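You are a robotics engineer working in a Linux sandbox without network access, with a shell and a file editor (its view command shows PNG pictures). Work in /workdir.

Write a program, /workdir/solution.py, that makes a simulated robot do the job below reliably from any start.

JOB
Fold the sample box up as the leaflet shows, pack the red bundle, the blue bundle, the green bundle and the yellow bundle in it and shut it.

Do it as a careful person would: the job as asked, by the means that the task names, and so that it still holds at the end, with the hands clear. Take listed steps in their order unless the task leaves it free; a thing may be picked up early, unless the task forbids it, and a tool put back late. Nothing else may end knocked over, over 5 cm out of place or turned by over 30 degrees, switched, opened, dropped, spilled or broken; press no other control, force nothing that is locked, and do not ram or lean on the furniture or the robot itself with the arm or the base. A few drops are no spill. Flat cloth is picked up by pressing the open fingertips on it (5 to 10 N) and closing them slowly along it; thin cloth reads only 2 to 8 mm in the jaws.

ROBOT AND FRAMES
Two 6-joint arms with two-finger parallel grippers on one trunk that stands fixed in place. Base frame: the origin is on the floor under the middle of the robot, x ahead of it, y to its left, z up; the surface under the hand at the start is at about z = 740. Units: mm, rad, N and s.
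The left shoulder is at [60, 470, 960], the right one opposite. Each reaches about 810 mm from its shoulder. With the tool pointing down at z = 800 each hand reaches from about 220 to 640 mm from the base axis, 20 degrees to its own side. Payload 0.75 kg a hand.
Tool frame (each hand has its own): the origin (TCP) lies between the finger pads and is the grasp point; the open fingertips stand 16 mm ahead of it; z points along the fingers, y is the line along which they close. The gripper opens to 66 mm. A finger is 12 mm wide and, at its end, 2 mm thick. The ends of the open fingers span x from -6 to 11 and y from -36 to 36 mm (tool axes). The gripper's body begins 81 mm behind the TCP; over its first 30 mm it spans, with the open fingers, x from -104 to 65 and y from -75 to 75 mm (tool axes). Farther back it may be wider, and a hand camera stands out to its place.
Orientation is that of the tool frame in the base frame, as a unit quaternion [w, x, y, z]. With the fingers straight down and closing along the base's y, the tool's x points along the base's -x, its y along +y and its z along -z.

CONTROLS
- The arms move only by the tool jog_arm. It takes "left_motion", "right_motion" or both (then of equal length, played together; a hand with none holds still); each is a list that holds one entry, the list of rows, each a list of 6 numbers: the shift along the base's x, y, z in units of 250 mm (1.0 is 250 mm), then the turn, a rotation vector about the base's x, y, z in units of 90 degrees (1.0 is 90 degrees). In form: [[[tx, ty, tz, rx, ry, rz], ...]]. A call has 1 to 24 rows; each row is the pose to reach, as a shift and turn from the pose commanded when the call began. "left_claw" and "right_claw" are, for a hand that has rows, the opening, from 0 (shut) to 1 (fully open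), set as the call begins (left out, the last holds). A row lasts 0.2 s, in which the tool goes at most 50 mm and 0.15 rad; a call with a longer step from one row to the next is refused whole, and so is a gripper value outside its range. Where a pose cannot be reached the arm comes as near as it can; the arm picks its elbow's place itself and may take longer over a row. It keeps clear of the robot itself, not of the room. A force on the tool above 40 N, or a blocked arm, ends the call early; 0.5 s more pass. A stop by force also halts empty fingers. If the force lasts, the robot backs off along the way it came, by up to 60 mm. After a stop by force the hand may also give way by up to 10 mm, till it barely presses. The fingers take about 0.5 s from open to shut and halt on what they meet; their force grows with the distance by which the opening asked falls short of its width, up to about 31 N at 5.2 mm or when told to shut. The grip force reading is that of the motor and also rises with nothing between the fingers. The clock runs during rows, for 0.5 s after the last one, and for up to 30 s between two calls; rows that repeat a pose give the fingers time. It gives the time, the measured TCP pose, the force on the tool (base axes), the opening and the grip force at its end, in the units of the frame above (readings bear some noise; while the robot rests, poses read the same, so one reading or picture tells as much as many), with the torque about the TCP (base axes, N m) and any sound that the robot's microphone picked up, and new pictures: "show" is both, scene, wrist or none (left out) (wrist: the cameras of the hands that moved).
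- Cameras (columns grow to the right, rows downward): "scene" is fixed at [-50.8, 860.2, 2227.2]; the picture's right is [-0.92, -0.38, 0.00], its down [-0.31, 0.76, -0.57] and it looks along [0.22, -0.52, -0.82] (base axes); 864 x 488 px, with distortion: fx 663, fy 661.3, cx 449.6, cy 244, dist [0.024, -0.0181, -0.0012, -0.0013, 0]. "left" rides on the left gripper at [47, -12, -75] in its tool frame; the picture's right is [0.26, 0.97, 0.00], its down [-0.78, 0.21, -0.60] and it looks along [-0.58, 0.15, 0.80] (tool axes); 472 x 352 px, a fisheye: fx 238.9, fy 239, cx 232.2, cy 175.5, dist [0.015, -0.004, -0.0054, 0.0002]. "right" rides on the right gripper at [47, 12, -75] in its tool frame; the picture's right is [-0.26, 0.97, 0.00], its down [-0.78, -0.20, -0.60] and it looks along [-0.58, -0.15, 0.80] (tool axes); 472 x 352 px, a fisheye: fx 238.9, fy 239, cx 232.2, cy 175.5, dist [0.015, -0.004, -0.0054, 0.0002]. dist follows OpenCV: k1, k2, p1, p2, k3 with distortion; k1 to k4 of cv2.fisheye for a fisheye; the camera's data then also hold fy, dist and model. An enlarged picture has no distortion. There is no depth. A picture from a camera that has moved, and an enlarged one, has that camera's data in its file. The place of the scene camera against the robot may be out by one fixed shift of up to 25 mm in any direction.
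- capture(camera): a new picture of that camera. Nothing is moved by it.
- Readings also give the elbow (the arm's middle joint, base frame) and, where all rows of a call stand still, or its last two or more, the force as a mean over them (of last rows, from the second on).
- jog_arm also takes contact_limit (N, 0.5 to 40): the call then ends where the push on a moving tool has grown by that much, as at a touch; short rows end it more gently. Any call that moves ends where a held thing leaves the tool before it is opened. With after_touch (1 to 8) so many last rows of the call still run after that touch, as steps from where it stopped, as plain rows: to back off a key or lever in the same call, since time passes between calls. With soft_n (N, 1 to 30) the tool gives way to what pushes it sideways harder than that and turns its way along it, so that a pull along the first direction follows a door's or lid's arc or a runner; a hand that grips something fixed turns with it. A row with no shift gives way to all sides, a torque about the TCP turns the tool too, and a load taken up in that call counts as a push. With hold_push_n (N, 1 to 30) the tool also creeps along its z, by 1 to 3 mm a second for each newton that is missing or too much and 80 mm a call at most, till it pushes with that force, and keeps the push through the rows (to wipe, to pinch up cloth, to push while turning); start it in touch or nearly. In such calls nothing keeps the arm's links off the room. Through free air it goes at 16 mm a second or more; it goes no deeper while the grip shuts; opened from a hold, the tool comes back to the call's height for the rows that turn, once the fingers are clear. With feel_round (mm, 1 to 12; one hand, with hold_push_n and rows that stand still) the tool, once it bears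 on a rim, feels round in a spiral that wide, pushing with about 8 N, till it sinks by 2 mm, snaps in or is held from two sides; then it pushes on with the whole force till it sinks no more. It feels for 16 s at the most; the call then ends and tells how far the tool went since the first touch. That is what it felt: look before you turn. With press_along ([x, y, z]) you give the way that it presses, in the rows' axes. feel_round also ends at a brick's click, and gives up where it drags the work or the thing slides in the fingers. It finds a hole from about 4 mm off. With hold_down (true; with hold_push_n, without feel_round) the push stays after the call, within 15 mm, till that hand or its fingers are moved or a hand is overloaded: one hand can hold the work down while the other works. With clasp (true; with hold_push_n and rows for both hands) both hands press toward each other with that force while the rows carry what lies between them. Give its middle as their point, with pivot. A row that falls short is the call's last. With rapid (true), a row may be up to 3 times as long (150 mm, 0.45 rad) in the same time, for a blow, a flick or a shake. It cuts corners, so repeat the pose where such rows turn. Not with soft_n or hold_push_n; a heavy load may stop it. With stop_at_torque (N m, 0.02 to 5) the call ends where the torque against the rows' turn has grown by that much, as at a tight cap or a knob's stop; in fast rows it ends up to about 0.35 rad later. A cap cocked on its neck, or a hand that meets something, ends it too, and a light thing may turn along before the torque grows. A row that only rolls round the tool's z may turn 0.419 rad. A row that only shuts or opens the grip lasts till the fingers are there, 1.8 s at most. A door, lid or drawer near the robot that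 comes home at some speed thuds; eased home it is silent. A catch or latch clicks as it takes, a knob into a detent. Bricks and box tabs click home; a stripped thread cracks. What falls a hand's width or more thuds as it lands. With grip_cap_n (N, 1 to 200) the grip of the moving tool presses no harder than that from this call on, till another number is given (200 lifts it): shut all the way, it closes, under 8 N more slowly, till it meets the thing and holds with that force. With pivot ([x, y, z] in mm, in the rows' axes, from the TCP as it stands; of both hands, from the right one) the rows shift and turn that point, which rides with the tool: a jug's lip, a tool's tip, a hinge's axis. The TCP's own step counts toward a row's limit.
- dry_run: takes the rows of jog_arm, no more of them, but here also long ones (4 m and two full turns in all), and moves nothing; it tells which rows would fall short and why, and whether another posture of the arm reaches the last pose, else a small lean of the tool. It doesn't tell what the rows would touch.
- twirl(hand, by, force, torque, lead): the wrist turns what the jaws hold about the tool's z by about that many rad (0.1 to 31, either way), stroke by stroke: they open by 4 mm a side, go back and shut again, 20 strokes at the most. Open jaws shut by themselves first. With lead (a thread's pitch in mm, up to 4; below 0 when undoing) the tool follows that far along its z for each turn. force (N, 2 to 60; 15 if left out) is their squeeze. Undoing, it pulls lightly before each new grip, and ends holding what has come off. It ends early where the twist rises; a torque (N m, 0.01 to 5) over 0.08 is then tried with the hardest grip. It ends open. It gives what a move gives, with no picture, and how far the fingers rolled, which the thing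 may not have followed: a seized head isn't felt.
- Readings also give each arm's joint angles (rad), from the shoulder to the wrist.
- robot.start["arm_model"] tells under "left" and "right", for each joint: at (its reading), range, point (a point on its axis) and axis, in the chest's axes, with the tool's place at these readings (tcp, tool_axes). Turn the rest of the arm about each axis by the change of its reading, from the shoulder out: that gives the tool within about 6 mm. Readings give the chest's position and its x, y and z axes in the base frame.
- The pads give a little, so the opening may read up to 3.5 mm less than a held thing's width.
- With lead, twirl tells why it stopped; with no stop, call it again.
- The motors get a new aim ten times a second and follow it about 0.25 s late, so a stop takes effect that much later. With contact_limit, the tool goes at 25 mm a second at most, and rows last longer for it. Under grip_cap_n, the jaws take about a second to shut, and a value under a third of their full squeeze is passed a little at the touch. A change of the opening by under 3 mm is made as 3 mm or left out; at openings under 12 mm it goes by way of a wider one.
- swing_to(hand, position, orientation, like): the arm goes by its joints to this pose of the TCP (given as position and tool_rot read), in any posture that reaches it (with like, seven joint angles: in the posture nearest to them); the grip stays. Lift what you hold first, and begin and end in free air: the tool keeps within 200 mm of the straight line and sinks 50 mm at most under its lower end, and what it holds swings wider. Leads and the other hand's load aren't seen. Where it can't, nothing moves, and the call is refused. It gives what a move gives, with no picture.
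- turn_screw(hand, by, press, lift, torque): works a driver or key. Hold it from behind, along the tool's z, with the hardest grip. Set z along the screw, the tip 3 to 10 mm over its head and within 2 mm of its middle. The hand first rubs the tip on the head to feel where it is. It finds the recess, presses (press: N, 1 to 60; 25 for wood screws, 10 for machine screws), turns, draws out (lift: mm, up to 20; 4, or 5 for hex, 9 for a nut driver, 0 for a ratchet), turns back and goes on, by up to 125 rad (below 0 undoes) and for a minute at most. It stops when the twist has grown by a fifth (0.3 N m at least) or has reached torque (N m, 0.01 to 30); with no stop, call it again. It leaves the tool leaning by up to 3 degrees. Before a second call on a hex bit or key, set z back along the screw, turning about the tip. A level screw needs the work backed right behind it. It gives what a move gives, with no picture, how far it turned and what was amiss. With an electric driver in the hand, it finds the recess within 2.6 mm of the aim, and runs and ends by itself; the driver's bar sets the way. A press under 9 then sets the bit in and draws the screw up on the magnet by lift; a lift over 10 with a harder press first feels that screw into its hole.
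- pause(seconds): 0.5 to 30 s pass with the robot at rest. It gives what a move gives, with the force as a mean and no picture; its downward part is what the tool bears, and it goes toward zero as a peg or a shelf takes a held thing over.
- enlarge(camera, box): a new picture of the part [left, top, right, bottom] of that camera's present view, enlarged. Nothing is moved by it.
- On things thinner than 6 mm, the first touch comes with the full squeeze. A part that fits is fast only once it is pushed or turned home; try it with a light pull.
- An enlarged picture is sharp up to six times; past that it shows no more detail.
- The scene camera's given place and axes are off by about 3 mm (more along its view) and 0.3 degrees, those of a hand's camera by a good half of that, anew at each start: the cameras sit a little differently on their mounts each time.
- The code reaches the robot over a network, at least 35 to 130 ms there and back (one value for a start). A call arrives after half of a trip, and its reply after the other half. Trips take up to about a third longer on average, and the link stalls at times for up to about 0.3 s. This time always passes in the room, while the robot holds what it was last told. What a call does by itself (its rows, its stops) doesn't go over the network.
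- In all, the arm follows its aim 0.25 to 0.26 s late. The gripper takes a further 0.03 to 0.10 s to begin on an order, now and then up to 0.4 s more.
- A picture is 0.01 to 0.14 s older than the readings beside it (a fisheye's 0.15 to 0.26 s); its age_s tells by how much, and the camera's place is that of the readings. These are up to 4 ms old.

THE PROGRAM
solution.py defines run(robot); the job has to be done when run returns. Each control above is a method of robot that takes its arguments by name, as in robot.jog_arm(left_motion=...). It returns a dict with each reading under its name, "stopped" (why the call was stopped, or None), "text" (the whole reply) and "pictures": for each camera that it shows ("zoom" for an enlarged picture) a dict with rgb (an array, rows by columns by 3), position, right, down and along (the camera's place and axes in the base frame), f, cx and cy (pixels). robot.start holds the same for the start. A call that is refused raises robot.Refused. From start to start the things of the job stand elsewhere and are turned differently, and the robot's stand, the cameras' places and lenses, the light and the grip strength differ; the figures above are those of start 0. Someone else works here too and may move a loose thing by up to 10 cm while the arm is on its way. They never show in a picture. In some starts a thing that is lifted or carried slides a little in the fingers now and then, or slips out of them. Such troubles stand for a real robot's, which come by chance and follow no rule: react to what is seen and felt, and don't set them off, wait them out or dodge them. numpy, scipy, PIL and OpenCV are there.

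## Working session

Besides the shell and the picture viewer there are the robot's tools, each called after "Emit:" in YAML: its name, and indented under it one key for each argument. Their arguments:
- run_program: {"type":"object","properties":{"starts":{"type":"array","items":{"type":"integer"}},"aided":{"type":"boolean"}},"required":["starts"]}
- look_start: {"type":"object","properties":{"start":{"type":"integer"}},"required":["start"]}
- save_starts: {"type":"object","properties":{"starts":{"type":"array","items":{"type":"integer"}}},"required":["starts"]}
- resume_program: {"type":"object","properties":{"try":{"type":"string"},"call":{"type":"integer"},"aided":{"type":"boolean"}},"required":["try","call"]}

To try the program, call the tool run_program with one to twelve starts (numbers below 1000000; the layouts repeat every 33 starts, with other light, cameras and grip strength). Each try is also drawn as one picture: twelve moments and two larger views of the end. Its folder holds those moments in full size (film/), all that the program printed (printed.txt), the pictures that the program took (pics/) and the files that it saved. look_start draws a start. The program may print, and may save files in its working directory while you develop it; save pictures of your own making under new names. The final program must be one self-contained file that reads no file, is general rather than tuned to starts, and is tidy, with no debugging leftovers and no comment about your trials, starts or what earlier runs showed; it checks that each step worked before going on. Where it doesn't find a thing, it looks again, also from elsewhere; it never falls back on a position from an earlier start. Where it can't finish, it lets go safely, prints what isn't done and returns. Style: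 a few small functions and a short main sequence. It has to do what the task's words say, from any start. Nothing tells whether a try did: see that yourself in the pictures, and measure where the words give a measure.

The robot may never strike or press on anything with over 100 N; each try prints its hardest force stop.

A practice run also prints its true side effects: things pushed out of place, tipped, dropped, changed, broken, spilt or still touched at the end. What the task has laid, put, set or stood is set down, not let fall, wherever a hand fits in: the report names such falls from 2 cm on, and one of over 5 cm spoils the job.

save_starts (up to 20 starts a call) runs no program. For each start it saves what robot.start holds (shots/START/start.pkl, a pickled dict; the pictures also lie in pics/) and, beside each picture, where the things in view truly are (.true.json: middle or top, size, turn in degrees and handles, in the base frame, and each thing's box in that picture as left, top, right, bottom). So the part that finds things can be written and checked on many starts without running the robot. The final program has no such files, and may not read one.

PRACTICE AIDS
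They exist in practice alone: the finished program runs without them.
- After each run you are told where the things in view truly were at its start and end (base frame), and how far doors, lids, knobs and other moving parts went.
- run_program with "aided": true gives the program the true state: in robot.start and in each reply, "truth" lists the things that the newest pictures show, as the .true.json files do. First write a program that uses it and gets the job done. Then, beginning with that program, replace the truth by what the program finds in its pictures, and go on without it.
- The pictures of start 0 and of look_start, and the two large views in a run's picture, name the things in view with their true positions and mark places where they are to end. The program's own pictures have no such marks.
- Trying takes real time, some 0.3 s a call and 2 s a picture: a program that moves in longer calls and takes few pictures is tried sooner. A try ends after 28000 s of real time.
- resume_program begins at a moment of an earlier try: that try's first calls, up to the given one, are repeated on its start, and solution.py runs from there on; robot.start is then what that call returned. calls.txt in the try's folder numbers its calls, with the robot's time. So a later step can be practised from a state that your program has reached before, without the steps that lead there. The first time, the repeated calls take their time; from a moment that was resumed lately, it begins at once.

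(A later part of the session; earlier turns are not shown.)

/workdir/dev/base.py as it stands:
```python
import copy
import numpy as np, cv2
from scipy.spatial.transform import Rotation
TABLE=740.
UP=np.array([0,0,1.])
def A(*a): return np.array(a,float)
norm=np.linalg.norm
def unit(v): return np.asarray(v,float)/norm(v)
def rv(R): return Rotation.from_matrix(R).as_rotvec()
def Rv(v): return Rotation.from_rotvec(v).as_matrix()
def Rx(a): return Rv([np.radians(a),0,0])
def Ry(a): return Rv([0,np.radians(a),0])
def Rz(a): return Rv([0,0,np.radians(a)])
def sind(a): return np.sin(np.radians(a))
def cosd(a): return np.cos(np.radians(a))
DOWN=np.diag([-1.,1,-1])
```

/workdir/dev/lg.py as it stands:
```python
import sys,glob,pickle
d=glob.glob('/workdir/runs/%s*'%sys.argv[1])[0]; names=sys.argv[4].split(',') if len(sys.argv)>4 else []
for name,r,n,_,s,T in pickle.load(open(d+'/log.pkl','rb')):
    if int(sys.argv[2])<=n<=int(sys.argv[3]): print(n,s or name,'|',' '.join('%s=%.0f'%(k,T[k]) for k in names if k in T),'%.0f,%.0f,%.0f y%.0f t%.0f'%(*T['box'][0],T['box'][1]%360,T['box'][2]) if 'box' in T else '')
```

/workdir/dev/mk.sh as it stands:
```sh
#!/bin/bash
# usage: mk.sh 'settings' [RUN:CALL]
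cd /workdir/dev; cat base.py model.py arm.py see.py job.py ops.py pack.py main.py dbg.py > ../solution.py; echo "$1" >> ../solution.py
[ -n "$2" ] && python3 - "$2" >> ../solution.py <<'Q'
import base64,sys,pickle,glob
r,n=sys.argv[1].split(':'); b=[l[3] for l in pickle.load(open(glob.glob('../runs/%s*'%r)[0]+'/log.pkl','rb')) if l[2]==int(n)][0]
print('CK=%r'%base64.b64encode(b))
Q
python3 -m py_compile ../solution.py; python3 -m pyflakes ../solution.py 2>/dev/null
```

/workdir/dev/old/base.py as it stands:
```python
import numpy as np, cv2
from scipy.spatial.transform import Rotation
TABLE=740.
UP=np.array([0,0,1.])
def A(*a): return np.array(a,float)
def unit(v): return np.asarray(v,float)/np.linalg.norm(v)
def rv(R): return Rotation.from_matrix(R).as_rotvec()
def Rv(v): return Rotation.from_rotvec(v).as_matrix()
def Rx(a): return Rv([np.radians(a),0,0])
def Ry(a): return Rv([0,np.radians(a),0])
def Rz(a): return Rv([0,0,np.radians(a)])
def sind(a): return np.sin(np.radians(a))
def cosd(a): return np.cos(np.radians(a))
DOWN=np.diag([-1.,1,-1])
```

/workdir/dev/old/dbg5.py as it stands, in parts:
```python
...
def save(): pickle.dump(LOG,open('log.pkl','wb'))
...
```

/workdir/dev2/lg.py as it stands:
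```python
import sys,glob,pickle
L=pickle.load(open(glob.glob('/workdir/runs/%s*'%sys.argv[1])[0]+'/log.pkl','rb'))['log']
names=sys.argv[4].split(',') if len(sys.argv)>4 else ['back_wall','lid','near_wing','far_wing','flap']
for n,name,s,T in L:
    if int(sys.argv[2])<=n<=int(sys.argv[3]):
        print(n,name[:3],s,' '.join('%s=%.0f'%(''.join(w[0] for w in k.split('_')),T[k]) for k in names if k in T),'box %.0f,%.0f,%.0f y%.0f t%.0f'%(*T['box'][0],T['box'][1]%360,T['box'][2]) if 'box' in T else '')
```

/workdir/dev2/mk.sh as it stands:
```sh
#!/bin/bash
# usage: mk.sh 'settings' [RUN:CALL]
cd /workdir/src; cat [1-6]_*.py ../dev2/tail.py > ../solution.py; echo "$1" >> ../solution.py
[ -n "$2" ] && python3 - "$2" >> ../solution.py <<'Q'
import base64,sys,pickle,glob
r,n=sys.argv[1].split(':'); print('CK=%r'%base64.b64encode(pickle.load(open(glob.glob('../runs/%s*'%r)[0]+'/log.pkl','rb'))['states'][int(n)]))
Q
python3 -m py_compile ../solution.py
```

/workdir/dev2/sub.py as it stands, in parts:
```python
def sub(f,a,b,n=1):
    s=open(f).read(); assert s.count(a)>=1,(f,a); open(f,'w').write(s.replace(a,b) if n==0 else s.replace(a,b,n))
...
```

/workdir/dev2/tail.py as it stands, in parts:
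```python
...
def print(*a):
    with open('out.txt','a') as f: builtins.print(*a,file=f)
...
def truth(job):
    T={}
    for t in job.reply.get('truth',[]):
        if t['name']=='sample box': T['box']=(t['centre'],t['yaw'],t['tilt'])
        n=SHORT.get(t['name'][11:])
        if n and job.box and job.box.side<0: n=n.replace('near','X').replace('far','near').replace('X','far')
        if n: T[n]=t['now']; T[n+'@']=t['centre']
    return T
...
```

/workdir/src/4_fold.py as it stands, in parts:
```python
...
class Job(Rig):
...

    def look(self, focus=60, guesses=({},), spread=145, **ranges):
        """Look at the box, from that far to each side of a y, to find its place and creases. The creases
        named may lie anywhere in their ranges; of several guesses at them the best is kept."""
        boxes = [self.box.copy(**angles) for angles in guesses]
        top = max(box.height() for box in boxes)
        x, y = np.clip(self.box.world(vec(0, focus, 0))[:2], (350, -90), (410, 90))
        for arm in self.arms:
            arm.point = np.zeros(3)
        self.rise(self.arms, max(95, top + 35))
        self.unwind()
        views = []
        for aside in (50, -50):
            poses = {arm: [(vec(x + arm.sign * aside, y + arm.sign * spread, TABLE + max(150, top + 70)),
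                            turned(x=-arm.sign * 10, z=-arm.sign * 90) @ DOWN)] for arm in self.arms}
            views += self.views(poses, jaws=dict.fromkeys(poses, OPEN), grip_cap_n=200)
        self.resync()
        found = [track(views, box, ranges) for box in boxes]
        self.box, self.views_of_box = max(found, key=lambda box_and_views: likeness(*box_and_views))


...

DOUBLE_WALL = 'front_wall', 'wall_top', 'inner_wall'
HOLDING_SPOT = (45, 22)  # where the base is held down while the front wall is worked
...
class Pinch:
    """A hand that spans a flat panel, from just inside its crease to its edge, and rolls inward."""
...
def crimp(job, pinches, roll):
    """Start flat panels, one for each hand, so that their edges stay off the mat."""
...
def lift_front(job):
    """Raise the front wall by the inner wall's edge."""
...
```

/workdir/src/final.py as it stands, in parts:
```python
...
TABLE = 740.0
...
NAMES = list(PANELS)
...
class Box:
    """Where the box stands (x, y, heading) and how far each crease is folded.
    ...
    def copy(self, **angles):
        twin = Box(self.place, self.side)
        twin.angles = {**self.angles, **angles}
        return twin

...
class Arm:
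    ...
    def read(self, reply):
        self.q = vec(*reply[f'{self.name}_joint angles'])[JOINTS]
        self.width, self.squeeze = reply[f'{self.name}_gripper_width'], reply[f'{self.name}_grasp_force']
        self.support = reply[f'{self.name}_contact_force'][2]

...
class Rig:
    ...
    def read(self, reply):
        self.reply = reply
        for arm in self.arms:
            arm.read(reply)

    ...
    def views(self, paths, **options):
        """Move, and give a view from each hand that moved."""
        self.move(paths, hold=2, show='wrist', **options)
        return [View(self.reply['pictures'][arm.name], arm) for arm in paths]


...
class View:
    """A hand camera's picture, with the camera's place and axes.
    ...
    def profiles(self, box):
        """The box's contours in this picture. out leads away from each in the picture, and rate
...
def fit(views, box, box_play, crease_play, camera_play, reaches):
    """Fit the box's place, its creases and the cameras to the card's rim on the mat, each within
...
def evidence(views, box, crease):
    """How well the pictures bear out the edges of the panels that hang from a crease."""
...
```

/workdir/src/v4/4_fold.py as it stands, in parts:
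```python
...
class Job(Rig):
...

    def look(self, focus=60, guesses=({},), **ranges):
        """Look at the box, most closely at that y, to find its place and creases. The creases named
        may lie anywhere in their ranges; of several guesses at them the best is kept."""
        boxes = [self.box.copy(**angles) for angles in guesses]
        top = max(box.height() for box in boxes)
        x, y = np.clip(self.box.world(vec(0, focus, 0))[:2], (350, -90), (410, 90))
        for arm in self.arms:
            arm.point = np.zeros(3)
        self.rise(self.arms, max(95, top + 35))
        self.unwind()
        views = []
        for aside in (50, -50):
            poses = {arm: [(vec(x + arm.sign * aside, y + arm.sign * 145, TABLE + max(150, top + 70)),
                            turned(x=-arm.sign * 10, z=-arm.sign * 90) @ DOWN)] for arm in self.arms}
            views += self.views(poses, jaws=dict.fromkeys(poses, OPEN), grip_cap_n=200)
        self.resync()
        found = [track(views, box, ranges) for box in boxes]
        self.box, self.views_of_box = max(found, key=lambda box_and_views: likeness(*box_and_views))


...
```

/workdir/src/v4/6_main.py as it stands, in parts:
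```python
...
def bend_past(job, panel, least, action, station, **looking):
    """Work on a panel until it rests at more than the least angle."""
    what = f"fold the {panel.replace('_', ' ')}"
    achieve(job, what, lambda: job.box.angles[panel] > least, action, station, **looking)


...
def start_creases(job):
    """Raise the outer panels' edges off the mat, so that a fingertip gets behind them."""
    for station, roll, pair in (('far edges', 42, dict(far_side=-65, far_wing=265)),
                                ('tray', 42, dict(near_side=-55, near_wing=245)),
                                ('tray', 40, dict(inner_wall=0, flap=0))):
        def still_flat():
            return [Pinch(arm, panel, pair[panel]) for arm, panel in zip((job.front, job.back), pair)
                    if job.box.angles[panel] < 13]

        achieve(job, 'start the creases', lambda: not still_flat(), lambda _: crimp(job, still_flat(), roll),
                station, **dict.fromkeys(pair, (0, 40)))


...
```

```bash
cd /workdir; cat runs/095_start1066/out.txt; python3 - <<'E'
from PIL import Image, ImageDraw
import glob,os
fs=sorted(glob.glob('runs/095_start1066/pics/*_left.png'))[-8:]
sheet=Image.new('RGB',(472*4,352*2))
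for k,f in enumerate(fs[1::2]):
    for r,s in enumerate(('left','right')):
        im=Image.open(f.replace('left',s)).convert('RGB'); ImageDraw.Draw(im).text((5,5),os.path.basename(f)[:3]+s,fill='yellow'); sheet.paste(im,(472*k,352*r))
sheet.save('/tmp/f1066.png')
E
```

```text
   look 108 411,52,180.2 d(-5.0,3.1,-0.8) inner_wall=2/15
145
   look 111 411,52,180.2 d(-5.0,3.2,-0.8) inner_wall=6/15 flap=2/2
205
   look 114 411,52,180.3 d(-5.1,3.4,-0.7) inner_wall=10/15 flap=1/2
235
   look 117 411,52,180.3 d(-5.3,3.3,-0.7) inner_wall=12/15 flap=1/2
265
   look 120 411,52,180.4 d(-5.2,3.3,-0.6) inner_wall=10/15 flap=1/2
295
   look 123 411,52,180.4 d(-5.3,3.1,-0.6) inner_wall=10/15 flap=1/2
```

View /tmp/f1066.png

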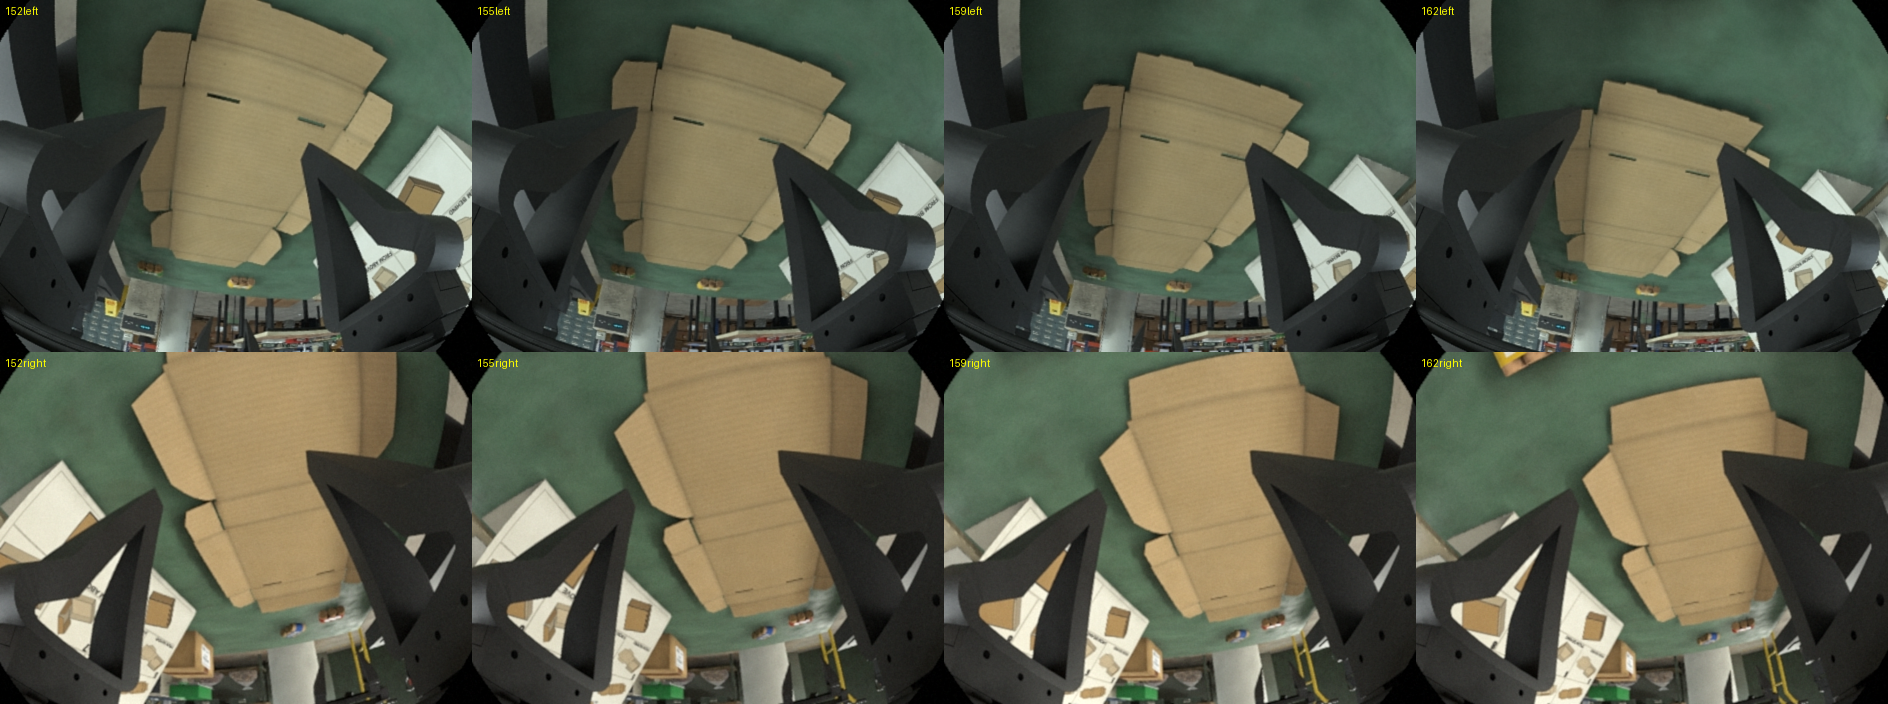

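```bash
cd /workdir/dev2; cat > /tmp/exp9.py <<'E'
DUMP=[]
_track=track
def track(views, box, ranges):
    DUMP.append(([{k:v for k,v in vars(w).items() if k!='arm'} for w in views], dict(vars(box.copy())), truth(JOB[0]) if JOB else None))
    pickle.dump(DUMP,open('views.pkl','wb'))
    return _track(views, box, ranges)
JOB=[]
def EXP(job):
    JOB.append(job)
    for focus,spread in ((60,145),(60,235),(-30,145),(-60,145)):
        job.box.angles.update(inner_wall=0, flap=0); print(focus,spread)
        job.look(focus,spread=spread, inner_wall=(0,40), flap=(0,40))
E
./mk.sh "$(cat /tmp/exp9.py)" 085:103
```

```text
(no output)
```

Emit:
resume_program:
  try: "089_start1066"
  call: 109
  aided: true

```text
start 1066: the program ran to its end; ended at 277 s after 17 calls; force stops 0; side effects: none; picture: runs/096_start1066/film.png
truly, at the start (base frame, mm): sample box middle [443.0, 116.0, 741.0], turned -179.0 degrees; bundle middle [328.0, 359.0, 752.0], turned 4.0 degrees; sample box inside top [443.0, 114.0, 743.0], turned -179.0 degrees; bundle middle [439.0, 422.0, 752.0], turned 55.0 degrees; bundle middle [312.0, -268.0, 752.0], turned -19.0 degrees; bundle middle [539.0, -316.0, 752.0], turned 130.0 degrees; sample box right lid wing middle [338.0, -117.0, 741.0], turned to 0.0 degrees (shut 90.0, open 0.0); sample box right back ear middle [325.0, -3.0, 741.0], turned to 0.0 degrees (shut 90.0, open 0.0); sample box lid middle [449.0, -111.0, 741.0], turned to 0.0 degrees (shut 90.0, open 0.0); sample box back wall middle [446.0, 0.0, 741.0], turned to -0.0 degrees (shut 90.0, open 0.0); sample box lid flap middle [452.0, -218.0, 741.0], turned to 0.0 degrees (shut 90.0, open 0.0); sample box right front ear middle [320.0, 231.0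, 741.0], turned to -0.0 degrees (shut 90.0, open 0.0); sample box front wall middle [441.0, 232.0, 741.0], turned to -0.0 degrees (shut 90.0, open 0.0); sample box wall top middle [440.0, 260.0, 741.0], turned to -0.0 degrees (shut 90.0, open 0.0); sample box inner wall middle [439.0, 288.0, 741.0], turned to 0.0 degrees (shut 90.0, open 0.0); sample box right side middle [322.0, 113.0, 741.0], turned to 0.0 degrees (shut 90.0, open 0.0)
truly, at the end (base frame, mm): sample box middle [416.0, 49.0, 742.0], turned -179.0 degrees; bundle middle [328.0, 359.0, 752.0], turned 4.0 degrees; sample box inside top [416.0, 47.0, 743.0], turned -179.0 degrees; bundle middle [439.0, 422.0, 752.0], turned 55.0 degrees; bundle middle [277.0, -410.0, 752.0], turned 2.0 degrees; bundle middle [539.0, -399.0, 752.0], turned -179.0 degrees; sample box inner wall middle [414.0, 219.0, 748.0], turned to 15.4 degrees (shut 90.0, open 0.0); sample box back wall middle [417.0, -68.0, 741.0], turned to 0.0 degrees (shut 90.0, open 0.0); sample box left back ear middle [537.0, -66.0, 748.0], turned to 0.1 degrees (shut 90.0, open 0.0); sample box wall top middle [414.0, 193.0, 742.0], turned to -0.4 degrees (shut 90.0, open 0.0); sample box right front ear middle [295.0, 165.0, 750.0], turned to 0.0 degrees (shut 90.0, open 0.0); sample box front wall middle [414.0, 165.0, 742.0], turned to -0.1 degrees (shut 90.0, open 0.0); sample box left lid wing middle [528.0, -181.0, 748.0], turned to 18.8 degrees (shut 90.0, open 0.0); sample box lid middle [418.0, -179.0, 741.0], turned to 0.0 degrees (shut 90.0, open 0.0); sample box left side middle [536.0, 50.0, 748.0], turned to 14.5 degrees (shut 90.0, open 0.0); sample box right back ear middle [297.0, -68.0, 750.0], turned to 0.0 degrees (shut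 90.0, open 0.0)
truly, parts that move: sample box right lid wing turns from 90 (shut) to 0 (open) degrees: 0 at the start, 0 to 15.8 on the way, 15.8 at the end; sample box right back ear turns from 90 (shut) to 0 (open) degrees: 0 at the start, 0 to 0 on the way, 0 at the end; sample box lid turns from 90 (shut) to 0 (open) degrees: 0 at the start, 0 to 0 on the way, 0 at the end; sample box back wall turns from 90 (shut) to 0 (open) degrees: -0 at the start, -0 to -0 on the way, 0 at the end; sample box lid flap turns from 90 (shut) to 0 (open) degrees: 0 at the start, 0 to 1.7 on the way, 1.7 at the end; sample box right front ear turns from 90 (shut) to 0 (open) degrees: -0 at the start, -0 to -0 on the way, 0 at the end; sample box front wall turns from 90 (shut) to 0 (open) degrees: -0 at the start, -0.1 to -0 on the way, -0.1 at the end; sample box wall top turns from 90 (shut) to 0 (open) degrees: -0 at the start, -0.4 to -0 on the way, -0.4 at the end
```

```bash
cd /workdir; cat runs/096_start1066/out.txt; cat src/[1-6]_*.py > /tmp/sol.py; cat > /tmp/an.py <<'E'
import sys; sys.path.insert(0,'/tmp')
from sol import *
import pickle
from PIL import Image, ImageDraw
D=pickle.load(open('/workdir/runs/096_start1066/views.pkl','rb'))
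def load(k):
    vs=[]
    for d in D[k][0]:
        v=View.__new__(View); vars(v).update(d); vs.append(v)
    b=Box.__new__(Box); vars(b).update(D[k][1]); return vs,b.copy()
for k in range(1,len(D)):
    vs,b=load(k)
    fit(vs,b,20,{},0.01,(20,14,10,7,5))
    print(k)
    for i,v in enumerate(vs): print('  view',i,[round(evidence([v],b.copy(inner_wall=a),'inner_wall')) for a in range(0,31,3)])
    vs,b=load(k); b,vs=track(vs,b,dict(inner_wall=(0,40),flap=(0,40)))
    print('  est',round(b.angles['inner_wall'],1),round(b.angles['front_wall'],1),round(b.angles['wall_top'],1))
    if k==1:
        sheet=Image.new('RGB',(1500,600))
        for j,i in enumerate((1,3)):
            v=vs[i]; s=v.profiles(b.copy(inner_wall=15.4)); use=s.panel==NAMES.index('inner_wall'); c=s.pixels[use].mean(0).astype(int)
            box=(c[0]-75,c[1]-30,c[0]+75,c[1]+30)
            im=Image.fromarray(v.picture['rgb']).crop(box).resize((750,300),Image.BICUBIC); d=ImageDraw.Draw(im)
            for p in (s.pixels[use]-box[:2]+.5)*5: d.ellipse([p[0]-1,p[1]-1,p[0]+1,p[1]+1],fill='red')
            sheet.paste(im,(750*j,0))
            m=(np.dstack([v.card,v.mat,0*v.mat])*255).astype(np.uint8)
            sheet.paste(Image.fromarray(m).crop(box).resize((750,300),Image.NEAREST),(750*j,300))
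        sheet.save('/tmp/f1066.png')
E
python3 /tmp/an.py
```

```text
   look 108 411,52,180.2 d(-5.0,3.0,-0.8) inner_wall=2/15
60 145
   look 111 411,52,180.2 d(-5.0,3.4,-0.8) inner_wall=6/15 flap=2/2
60 235
   look 114 411,52,180.3 d(-5.2,3.2,-0.7) inner_wall=10/15 flap=1/2
-30 145
   look 117 410,53,180.2 d(-6.0,4.2,-0.8) inner_wall=12/15 flap=2/2
-60 145
   look 120 410,53,180.2 d(-6.1,4.0,-0.8) inner_wall=12/15 flap=2
1
  view 0 [0, 0, 0, 0, 0, 0, 0, 0, 0, 0, 0]
  view 1 [61, 71, 60, 53, 46, 23, 8, -14, -24, -26, -27]
  view 2 [15, 16, 15, 13, 11, 7, 2, 0, -4, -4, -5]
  view 3 [42, 50, 54, 46, 42, 30, 11, 1, -11, -20, -24]
  est 6.3 2.5 1.9
2
  view 0 [68, 67, 58, 54, 33, -6, -21, -27, -29, -33, -37]
  view 1 [45, 53, 62, 62, 51, 44, 32, 15, 6, -8, -21]
  view 2 [67, 69, 61, 52, 43, 7, -20, -25, -27, -28, -31]
  view 3 [24, 31, 40, 42, 33, 30, 23, 10, 4, -2, -9]
  est 10.3 1.0 2.2
3
  view 0 [64, 68, 64, 57, 52, 18, -13, -21, -28, -30, -32]
  view 1 [37, 55, 60, 71, 63, 53, 49, 29, 10, -9, -22]
  view 2 [53, 60, 68, 65, 52, 45, 9, -24, -30, -31, -31]
  view 3 [18, 41, 47, 58, 57, 47, 43, 27, 8, -7, -22]
  est 11.6 0.6 2.4
4
  view 0 [56, 67, 67, 57, 55, 27, -11, -18, -24, -29, -32]
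  view 1 [25, 51, 56, 67, 66, 54, 49, 33, 13, -4, -21]
  view 2 [53, 62, 70, 63, 51, 39, -3, -24, -27, -30, -31]
  view 3 [7, 27, 43, 50, 58, 51, 45, 38, 19, 5, -8]
  est 11.7 0.4 2.5
```

View /tmp/f1066.png

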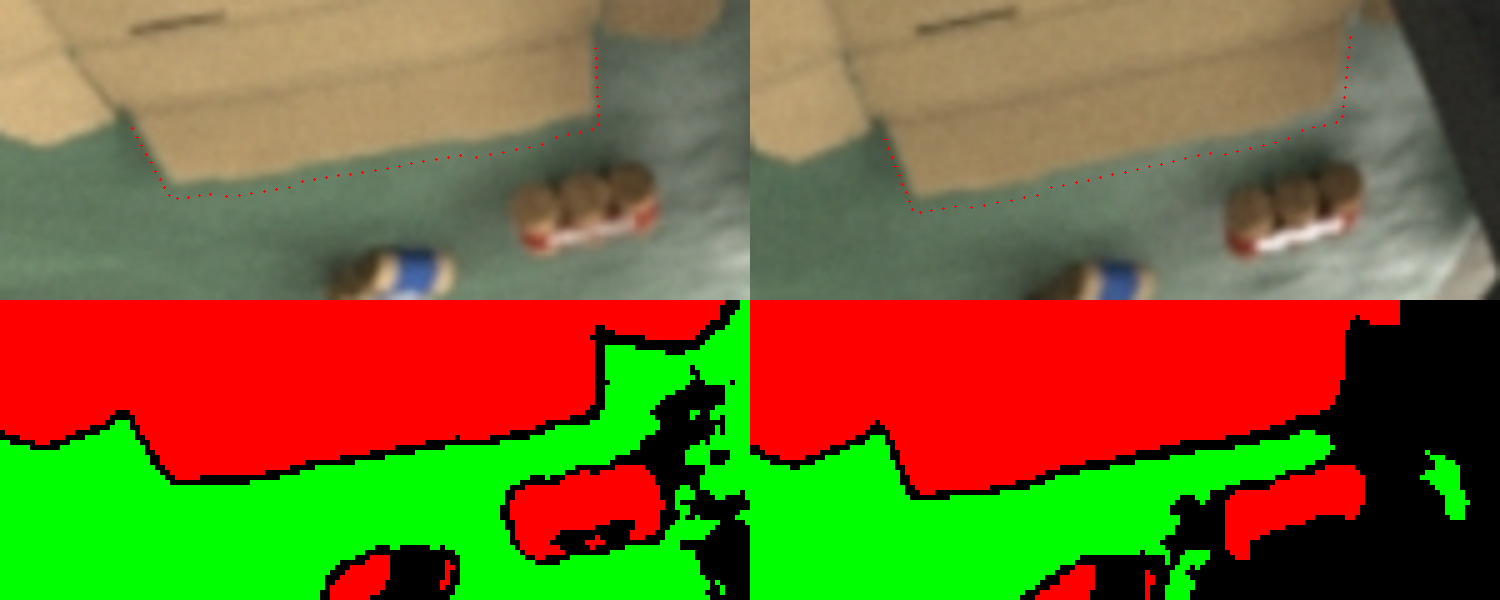

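```bash
cd /workdir; cat > /tmp/an2.py <<'E'
exec(open('/tmp/an.py').read().split('for k in range(1,len(D))')[0])
for k in range(0,len(D)):
    vs,b=load(k); b.angles.update(front_wall=0,wall_top=0,back_wall=0,lid=0)
    b,vs=track(vs,b,dict(inner_wall=(0,40),flap=(0,40)))
    print(k,'est',{n:round(float(b.angles[n]),1) for n in ('inner_wall','front_wall','wall_top','flap','lid','back_wall')})
import glob,zlib
for f in sorted(glob.glob('/workdir/runs/0[78]*/log.pkl')):
    P=pickle.load(open(f,'rb')); 
    for n,s in P['states'].items():
        try: A=pickle.loads(zlib.decompress(s))['box']['angles']
        except Exception: break
        if 5<A['inner_wall']<30 and A['front_wall']<10:
            print(f[14:28],n,{m:round(float(A[m]),1) for m in ('inner_wall','front_wall','wall_top','flap','lid','back_wall')}); break
E
python3 /tmp/an2.py
```

```text
0 est {'inner_wall': 11.9, 'front_wall': 0.8, 'wall_top': -0.3, 'flap': 1.7, 'lid': -2.3, 'back_wall': 1.9}
1 est {'inner_wall': 12.7, 'front_wall': 0.5, 'wall_top': -0.2, 'flap': 1.7, 'lid': -2.2, 'back_wall': 1.7}
2 est {'inner_wall': 13.8, 'front_wall': 0.5, 'wall_top': 0.0, 'flap': 0.8, 'lid': -1.2, 'back_wall': 1.1}
3 est {'inner_wall': 14.6, 'front_wall': 0.4, 'wall_top': 0.1, 'flap': 0.8, 'lid': -1.4, 'back_wall': 1.1}
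4 est {'inner_wall': 14.4, 'front_wall': 0.4, 'wall_top': 0.0, 'flap': 0.7, 'lid': -1.3, 'back_wall': 1.1}
072_start1023/ 103 {'inner_wall': 16.9, 'front_wall': 0.7, 'wall_top': -0.7, 'flap': 19.5, 'lid': -3.2, 'back_wall': 2.5}
072_start1051/ 88 {'inner_wall': 14.7, 'front_wall': 0.9, 'wall_top': -0.8, 'flap': 1.0, 'lid': -2.7, 'back_wall': 2.1}
077_start1024/ 127 {'inner_wall': 18.1, 'front_wall': -0.5, 'wall_top': -0.3, 'flap': 20.2, 'lid': -3.4, 'back_wall': 2.5}
077_start1025/ 96 {'inner_wall': 16.7, 'front_wall': -0.4, 'wall_top': -0.5, 'flap': 20.6, 'lid': -2.5, 'back_wall': 1.8}
077_start1026/ 127 {'inner_wall': 16.9, 'front_wall': -0.2, 'wall_top': -0.6, 'flap': 20.8, 'lid': -3.5, 'back_wall': 2.5}
077_start1027/ 88 {'inner_wall': 16.0, 'front_wall': -0.8, 'wall_top': -0.2, 'flap': 21.0, 'lid': -3.7, 'back_wall': 2.9}
077_start1028/ 117 {'inner_wall': 16.3, 'front_wall': -0.7, 'wall_top': 0.0, 'flap': 19.7, 'lid': -2.6, 'back_wall': 2.1}
077_start1029/ 88 {'inner_wall': 15.3, 'front_wall': 1.4, 'wall_top': -1.3, 'flap': 20.2, 'lid': -3.9, 'back_wall': 3.1}
077_start1030/ 120 {'inner_wall': 17.8, 'front_wall': 0.3, 'wall_top': -0.9, 'flap': 20.2, 'lid': -3.2, 'back_wall': 2.6}
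077_start1084/ 88 {'inner_wall': 15.3, 'front_wall': 1.1, 'wall_top': -1.5, 'flap': 11.1, 'lid': -2.3, 'back_wall': 1.7}
078_start1026/ 126 {'inner_wall': 17.9, 'front_wall': -0.5, 'wall_top': -0.6, 'flap': 20.1, 'lid': -3.7, 'back_wall': 2.8}
078_start1027/ 96 {'inner_wall': 18.0, 'front_wall': -0.8, 'wall_top': -0.3, 'flap': 20.9, 'lid': -4.3, 'back_wall': 3.4}
078_start1051/ 88 {'inner_wall': 14.9, 'front_wall': 0.4, 'wall_top': -0.5, 'flap': 19.5, 'lid': -2.8, 'back_wall': 2.2}
078_start1084/ 96 {'inner_wall': 15.1, 'front_wall': 0.5, 'wall_top': -0.7, 'flap': 0.7, 'lid': -2.4, 'back_wall': 1.7}
081_start1033/ 109 {'inner_wall': 15.6, 'front_wall': 0.8, 'wall_top': -1.4, 'flap': 19.8, 'lid': -3.7, 'back_wall': 2.9}
081_start1035/ 121 {'inner_wall': 16.0, 'front_wall': -0.2, 'wall_top': -0.7, 'flap': 18.5, 'lid': -3.6, 'back_wall': 2.9}
081_start1045/ 97 {'inner_wall': 17.7, 'front_wall': -0.3, 'wall_top': -0.6, 'flap': 21.0, 'lid': -3.5, 'back_wall': 2.6}
085_start1066/ 119 {'inner_wall': 16.0, 'front_wall': 0.1, 'wall_top': -1.0, 'flap': 20.1, 'lid': -3.3, 'back_wall': 2.6}
088_start1066/ 243 {'inner_wall': 18.9, 'front_wall': 1.9, 'wall_top': 0.8, 'flap': 20.1, 'lid': -3.9, 'back_wall': 3.6}
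089_start1066/ 111 {'inner_wall': 6.4, 'front_wall': 2.2, 'wall_top': 2.3, 'flap': 2.1, 'lid': -4.0, 'back_wall': 3.1}
```

```bash
cd /workdir; python3 - <<'E'
import sys; sys.path.insert(0,'dev2')
from sub import *
p='src/4_fold.py'
sub(p,'''    def look(self, focus=60, guesses=({},), spread=145, **ranges):
        """Look at the box, from that far to each side of a y, to find its place and creases. The creases
        named may lie anywhere in their ranges; of several guesses at them the best is kept."""
''','''    def look(self, focus=60, guesses=({},), **ranges):
        """Look at the box, most closely at that y, to find its place and creases. The creases named
        may lie anywhere in their ranges; of several guesses at them the best is kept."""
''')
sub(p,"y + arm.sign * spread, TABLE","y + arm.sign * 145, TABLE")
p='src/6_main.py'
sub(p,'''    """Raise the outer panels' edges off the mat, so that a fingertip gets behind them."""
''','''    """Raise the outer panels' edges off the mat, so that a fingertip gets behind them.
    Less will do for the inner wall, whose crease should not be weakened by a needless repeat."""
''')
sub(p,"if job.box.angles[panel] < 13]","if job.box.angles[panel] < (9 if panel == 'inner_wall' else 13)]")
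E
diff src/v4/4_fold.py src/4_fold.py; cd dev2; cat > /tmp/expA.py <<'E'
def EXP(job):
    crimp(job,[Pinch(job.front,'inner_wall',0)],29.5)
    job.look(inner_wall=(0,40))
    try: bend_past(job, 'front_wall', 30, lambda _: lift_front(job), 'tray', focus=-30, front_wall=(0, 70), inner_wall=(5, 45))
    except Failed as e: print('FAIL',e)
E
./mk.sh "$(cat /tmp/expA.py)" 085:103
```

```text
311,312c311,314
<     """Push the straight front wall upright, and its upper part over the ears and down inside."""
<     arm = job.front
---
>     """Push the straight front wall upright, and its upper part over the ears and down inside.
>     The wall top has to give before the inner wall's crease, which is the weaker the more it is bent;
>     so much the closer to that crease does the finger push, and so much the more does it drag inward."""
>     arm, weakness = job.front, np.interp(job.box.angles['inner_wall'], (18, 28), (0, 1))
316,317c318,320
<         push = normal * effort / (depth + 6) - down * UP
<         return crease + depth * way - 2.5 * normal, hand(arm, lean, 90), push
---
>         care = weakness * (depth < 20)
>         push = effort * (normal / (depth + 6) + vec(0, care / 26, 0)) - down * UP
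>         return crease + (depth - 9 * care) * way - 2.5 * normal, hand(arm, lean, 90), push
369c372
<     job.lead(arm, ((-25, -87, 10), axes), jaws=25, hold=3)
---
>     job.lead(arm, ((-25, -87, 10), axes), jaws=25 if arm.width < 15 else OPEN, hold=3)
```

Emit:
resume_program:
  try: "085_start1066"
  call: 103
  aided: true

```text
start 1066: the program ran to its end; ended at 306 s after 34 calls; force stops 0; side effects: none; picture: runs/097_start1066/film.png
truly, at the start (base frame, mm): sample box middle [443.0, 116.0, 741.0], turned -179.0 degrees; bundle middle [328.0, 359.0, 752.0], turned 4.0 degrees; sample box inside top [443.0, 114.0, 743.0], turned -179.0 degrees; bundle middle [439.0, 422.0, 752.0], turned 55.0 degrees; bundle middle [312.0, -268.0, 752.0], turned -19.0 degrees; bundle middle [539.0, -316.0, 752.0], turned 130.0 degrees; sample box right lid wing middle [338.0, -117.0, 741.0], turned to 0.0 degrees (shut 90.0, open 0.0); sample box right back ear middle [325.0, -3.0, 741.0], turned to 0.0 degrees (shut 90.0, open 0.0); sample box lid middle [449.0, -111.0, 741.0], turned to 0.0 degrees (shut 90.0, open 0.0); sample box back wall middle [446.0, 0.0, 741.0], turned to -0.0 degrees (shut 90.0, open 0.0); sample box lid flap middle [452.0, -218.0, 741.0], turned to 0.0 degrees (shut 90.0, open 0.0); sample box right front ear middle [320.0, 231.0, 741.0], turned to -0.0 degrees (shut 90.0, open 0.0); sample box front wall middle [441.0, 232.0, 741.0], turned to -0.0 degrees (shut 90.0, open 0.0); sample box wall top middle [440.0, 260.0, 741.0], turned to -0.0 degrees (shut 90.0, open 0.0); sample box inner wall middle [439.0, 288.0, 741.0], turned to 0.0 degrees (shut 90.0, open 0.0); sample box right side middle [322.0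, 113.0, 741.0], turned to 0.0 degrees (shut 90.0, open 0.0)
truly, at the end (base frame, mm): sample box middle [402.0, 44.0, 742.0], turned -180.0 degrees; bundle middle [328.0, 359.0, 752.0], turned 4.0 degrees; sample box inside top [402.0, 42.0, 743.0], turned -180.0 degrees; bundle middle [439.0, 422.0, 752.0], turned 55.0 degrees; bundle middle [277.0, -409.0, 752.0], turned 1.0 degrees; bundle middle [539.0, -360.0, 752.0], turned -179.0 degrees; sample box inner wall middle [401.0, 186.0, 800.0], turned to 9.3 degrees (shut 90.0, open 0.0); sample box wall top middle [401.0, 176.0, 775.0], turned to 23.0 degrees (shut 90.0, open 0.0); sample box front wall middle [401.0, 155.0, 757.0], turned to 38.0 degrees (shut 90.0, open 0.0); sample box left back ear middle [522.0, -72.0, 749.0], turned to 0.1 degrees (shut 90.0, open 0.0); sample box back wall middle [402.0, -72.0, 741.0], turned to -0.0 degrees (shut 90.0, open 0.0); sample box right front ear middle [282.0, 161.0, 749.0], turned to 0.0 degrees (shut 90.0, open 0.0); sample box left lid wing middle [512.0, -186.0, 748.0], turned to 18.6 degrees (shut 90.0, open 0.0); sample box lid middle [402.0, -183.0, 741.0], turned to 0.0 degrees (shut 90.0, open 0.0); sample box left side middle [522.0, 44.0, 749.0], turned to 17.0 degrees (shut 90.0, open 0.0); sample box right back ear middle [282.0, -72.0, 749.0], turned to 0.1 degrees (shut 90.0, open 0.0)
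truly, parts that move: sample box right lid wing turns from 90 (shut) to 0 (open) degrees: 0 at the start, 0 to 42.7 on the way, 16 at the end; sample box right back ear turns from 90 (shut) to 0 (open) degrees: 0 at the start, 0 to 0.1 on the way, 0.1 at the end; sample box lid turns from 90 (shut) to 0 (open) degrees: 0 at the start, 0 to 0 on the way, 0 at the end; sample box back wall turns from 90 (shut) to 0 (open) degrees: -0 at the start, -0 to -0 on the way, -0 at the end; sample box lid flap turns from 90 (shut) to 0 (open) degrees: 0 at the start, 0 to 0.2 on the way, 0.2 at the end; sample box right front ear turns from 90 (shut) to 0 (open) degrees: -0 at the start, -0 to -0 on the way, 0 at the end; sample box front wall turns from 90 (shut) to 0 (open) degrees: -0 at the start, -0.1 to 72.3 on the way, 38 at the end; sample box wall top turns from 90 (shut) to 0 (open) degrees: -0 at the start, -0.1 to 44.2 on the way, 23 at the end
```

```bash
cd /workdir; cat runs/097_start1066/out.txt;  python3 dev2/lg.py 097 116 150 front_wall,wall_top,inner_wall
```

```text
   look 108 395,50,180.0 d(-4.7,3.7,0.0)
   look 124 397,48,179.9 d(-4.3,4.1,-0.1) inner_wall=5/6
   look 137 396,48,179.8 d(-5.7,4.3,-0.2) front_wall=40/38 wall_top=2/23 inner_wall=31/9
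116 jog l 2,-141,3 e 2,-1,0 F 10,-12,24 w52   fw=-0 wt=15 iw=16 box 401,50,742 y180 t0
117 jog l 1,-141,4 e 1,-0,1 F 10,-13,24 w52   fw=-0 wt=15 iw=18 box 401,50,742 y180 t0
118 pau  fw=-0 wt=14 iw=19 box 401,50,742 y180 t0
119 jog l 1,-144,3 e 1,-4,1 F -1,1,7 w44   fw=-0 wt=1 iw=14 box 401,48,742 y180 t0
120 jog l 0,-146,11 e 0,-5,-3 F -5,3,-6 w56   fw=-0 wt=-0 iw=6 box 401,44,742 y180 t0
121 jog l 2,-140,68 e 2,1,-2 F -9,7,-4 w56   fw=-0 wt=-0 iw=6 box 401,44,742 y180 t0
122 jog l -1,-168,94 e 1,0,-1 F 1,-1,-7 w56  r -52,206,152 e -1,1,2 F -3,-3,-2 w66   fw=-0 wt=-0 iw=6 box 401,44,742 y180 t0
123 jog l -50,-85,149 e -0,0,-1 F 11,-9,-2 w66  r 50,206,150 e 0,1,-0 F -9,-6,-1 w66   fw=-0 wt=-0 iw=6 box 401,44,742 y180 t0
124 jog l 49,-86,149 e -1,-1,-1 F -10,8,-0 w66  r -50,204,150 e 0,-1,0 F 6,3,1 w66   fw=-0 wt=-0 iw=6 box 401,44,742 y180 t0
125 jog l -25,-191,98 e 0,0,-2 F 9,-6,1 w56  r 43,22,101 e -2,0,1 F 4,5,2 w30   fw=-0 wt=-0 iw=6 box 401,44,742 y180 t0
126 jog r 45,23,14 e 0,1,-1 F 5,8,4 w30   fw=-0 wt=-0 iw=6 box 401,44,742 y180 t0
127 jog r 44,21,1 e -1,-1,-2 F -1,-0,21 w29   fw=0 wt=-0 iw=6 box 401,44,741 y180 t0
128 jog l -25,-199,4 e 0,0,-0 F -1,1,7 w56   fw=0 wt=-0 iw=6 box 401,44,741 y180 t0
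129 jog l -25,-193,4 e -0,-1,-0 F 11,-12,5 w57   fw=-0 wt=0 iw=6 box 401,44,741 y180 t0
130 jog l -26,-95,88 e -1,-19,2 F 9,-11,3 w56   fw=56 wt=43 iw=21 box 401,44,741 y180 t0
131 jog l -26,-72,86 e -1,4,0 F 4,-6,3 w56   fw=72 wt=44 iw=20 box 401,44,741 y180 t0
132 pau  fw=72 wt=44 iw=20 box 401,44,741 y180 t0
133 jog l -24,-164,50 e 1,-0,-3 F -10,9,-3 w56   fw=38 wt=23 iw=9 box 401,44,741 y180 t0
134 jog l -24,-165,106 e 1,-1,-4 F 1,0,-6 w56   fw=38 wt=23 iw=9 box 401,44,741 y180 t0
135 jog l -27,-137,120 e 1,-2,-2 F 1,-1,-6 w56  r 46,16,119 e 1,-1,-3 F -0,1,-6 w30   fw=38 wt=23 iw=9 box 402,44,742 y180 t0
136 jog l -49,-174,157 e 1,1,-0 F 3,0,-5 w66  r 49,115,157 e -1,0,-0 F 1,1,-5 w66   fw=38 wt=23 iw=9 box 402,44,742 y180 t0
137 jog l 50,-177,156 e 0,-2,-1 F -9,5,-0 w66  r -52,116,157 e -1,1,-0 F 11,11,-2 w66   fw=38 wt=23 iw=9 box 402,44,742 y180 t0
```

```bash
cd /workdir; ls; ls src src/v4 dev2 | head -80; wc -l src/*.py
```

```text
__pycache__
dev
dev2
pics
runs
shots
solution.py
src
start0
dev2:
lg.py
mk.sh
sm.sh
sub.py
tail.py

src:
1_blank.py
2_arms.py
3_sight.py
4_fold.py
5_pack.py
6_main.py
__pycache__
final.py
v1
v2
v3
v4

src/v4:
1_blank.py
2_arms.py
3_sight.py
4_fold.py
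5_pack.py
6_main.py
final.py
   249 src/1_blank.py
   239 src/2_arms.py
   302 src/3_sight.py
   500 src/4_fold.py
   189 src/5_pack.py
   196 src/6_main.py
  1671 src/final.py
  3346 total
```

```bash
cd /workdir/src; for f in [1-6]_*.py; do diff -u v4/$f $f; done; cat ../dev2/mk.sh; cat /tmp/exp6.py
```

```text
--- v4/4_fold.py	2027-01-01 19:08:01.062651046 +0000
+++ 4_fold.py	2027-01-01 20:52:51.479552039 +0000
@@ -308,13 +308,16 @@
 
 
 def start_roll(job):
-    """Push the straight front wall upright, and its upper part over the ears and down inside."""
-    arm = job.front
+    """Push the straight front wall upright, and its upper part over the ears and down inside.
+    The wall top has to give before the inner wall's crease, which is the weaker the more it is bent;
+    so much the closer to that crease does the finger push, and so much the more does it drag inward."""
+    arm, weakness = job.front, np.interp(job.box.angles['inner_wall'], (18, 28), (0, 1))
 
     def contact(angles, depth, effort=0, lean=0, down=0):
         crease, way, normal = panel_axes(dict(zip(DOUBLE_WALL, angles)), 'inner_wall', -25)
-        push = normal * effort / (depth + 6) - down * UP
-        return crease + depth * way - 2.5 * normal, hand(arm, lean, 90), push
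+        care = weakness * (depth < 20)
+        push = effort * (normal / (depth + 6) + vec(0, care / 26, 0)) - down * UP
+        return crease + (depth - 9 * care) * way - 2.5 * normal, hand(arm, lean, 90), push
 
     point, axes, _ = first = contact([job.box.angles[name] for name in DOUBLE_WALL], 18, 0, 30)
     job.steer(arm, axes, (0, 1, 0), 62)
@@ -366,7 +369,7 @@
         job.lead(arm, ((-25, y, 5), axes, -3 * UP), jaws=0, step=8, hold=12)
         if arm.width < 11:
             break
-    job.lead(arm, ((-25, -87, 10), axes), jaws=25, hold=3)
+    job.lead(arm, ((-25, -87, 10), axes), jaws=25 if arm.width < 15 else OPEN, hold=3)
     job.rise([arm], 110)
     job.box.angles.update(front_wall=90, wall_top=72, inner_wall=107)
 
--- v4/6_main.py	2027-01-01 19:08:01.062683696 +0000
+++ 6_main.py	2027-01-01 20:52:51.481687641 +0000
@@ -68,13 +68,14 @@
 
 
 def start_creases(job):
-    """Raise the outer panels' edges off the mat, so that a fingertip gets behind them."""
+    """Raise the outer panels' edges off the mat, so that a fingertip gets behind them.
+    Less will do for the inner wall, whose crease should not be weakened by a needless repeat."""
     for station, roll, pair in (('far edges', 42, dict(far_side=-65, far_wing=265)),
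                                 ('tray', 42, dict(near_side=-55, near_wing=245)),
                                 ('tray', 40, dict(inner_wall=0, flap=0))):
         def still_flat():
             return [Pinch(arm, panel, pair[panel]) for arm, panel in zip((job.front, job.back), pair)
-                    if job.box.angles[panel] < 13]
+                    if job.box.angles[panel] < (9 if panel == 'inner_wall' else 13)]
 
         achieve(job, 'start the creases', lambda: not still_flat(), lambda _: crimp(job, still_flat(), roll),
                 station, **dict.fromkeys(pair, (0, 40)))
#!/bin/bash
# usage: mk.sh 'settings' [RUN:CALL]
cd /workdir/src; cat [1-6]_*.py ../dev2/tail.py > ../solution.py; echo "$1" >> ../solution.py
[ -n "$2" ] && python3 - "$2" >> ../solution.py <<'Q'
import base64,sys,pickle,glob
r,n=sys.argv[1].split(':'); print('CK=%r'%base64.b64encode(pickle.load(open(glob.glob('../runs/%s*'%r)[0]+'/log.pkl','rb'))['states'][int(n)]))
Q
python3 -m py_compile ../solution.py
def EXP(job):
    job.look(focus=-30, front_wall=(0, 70), inner_wall=(5, 45))
    close_front(job)
```

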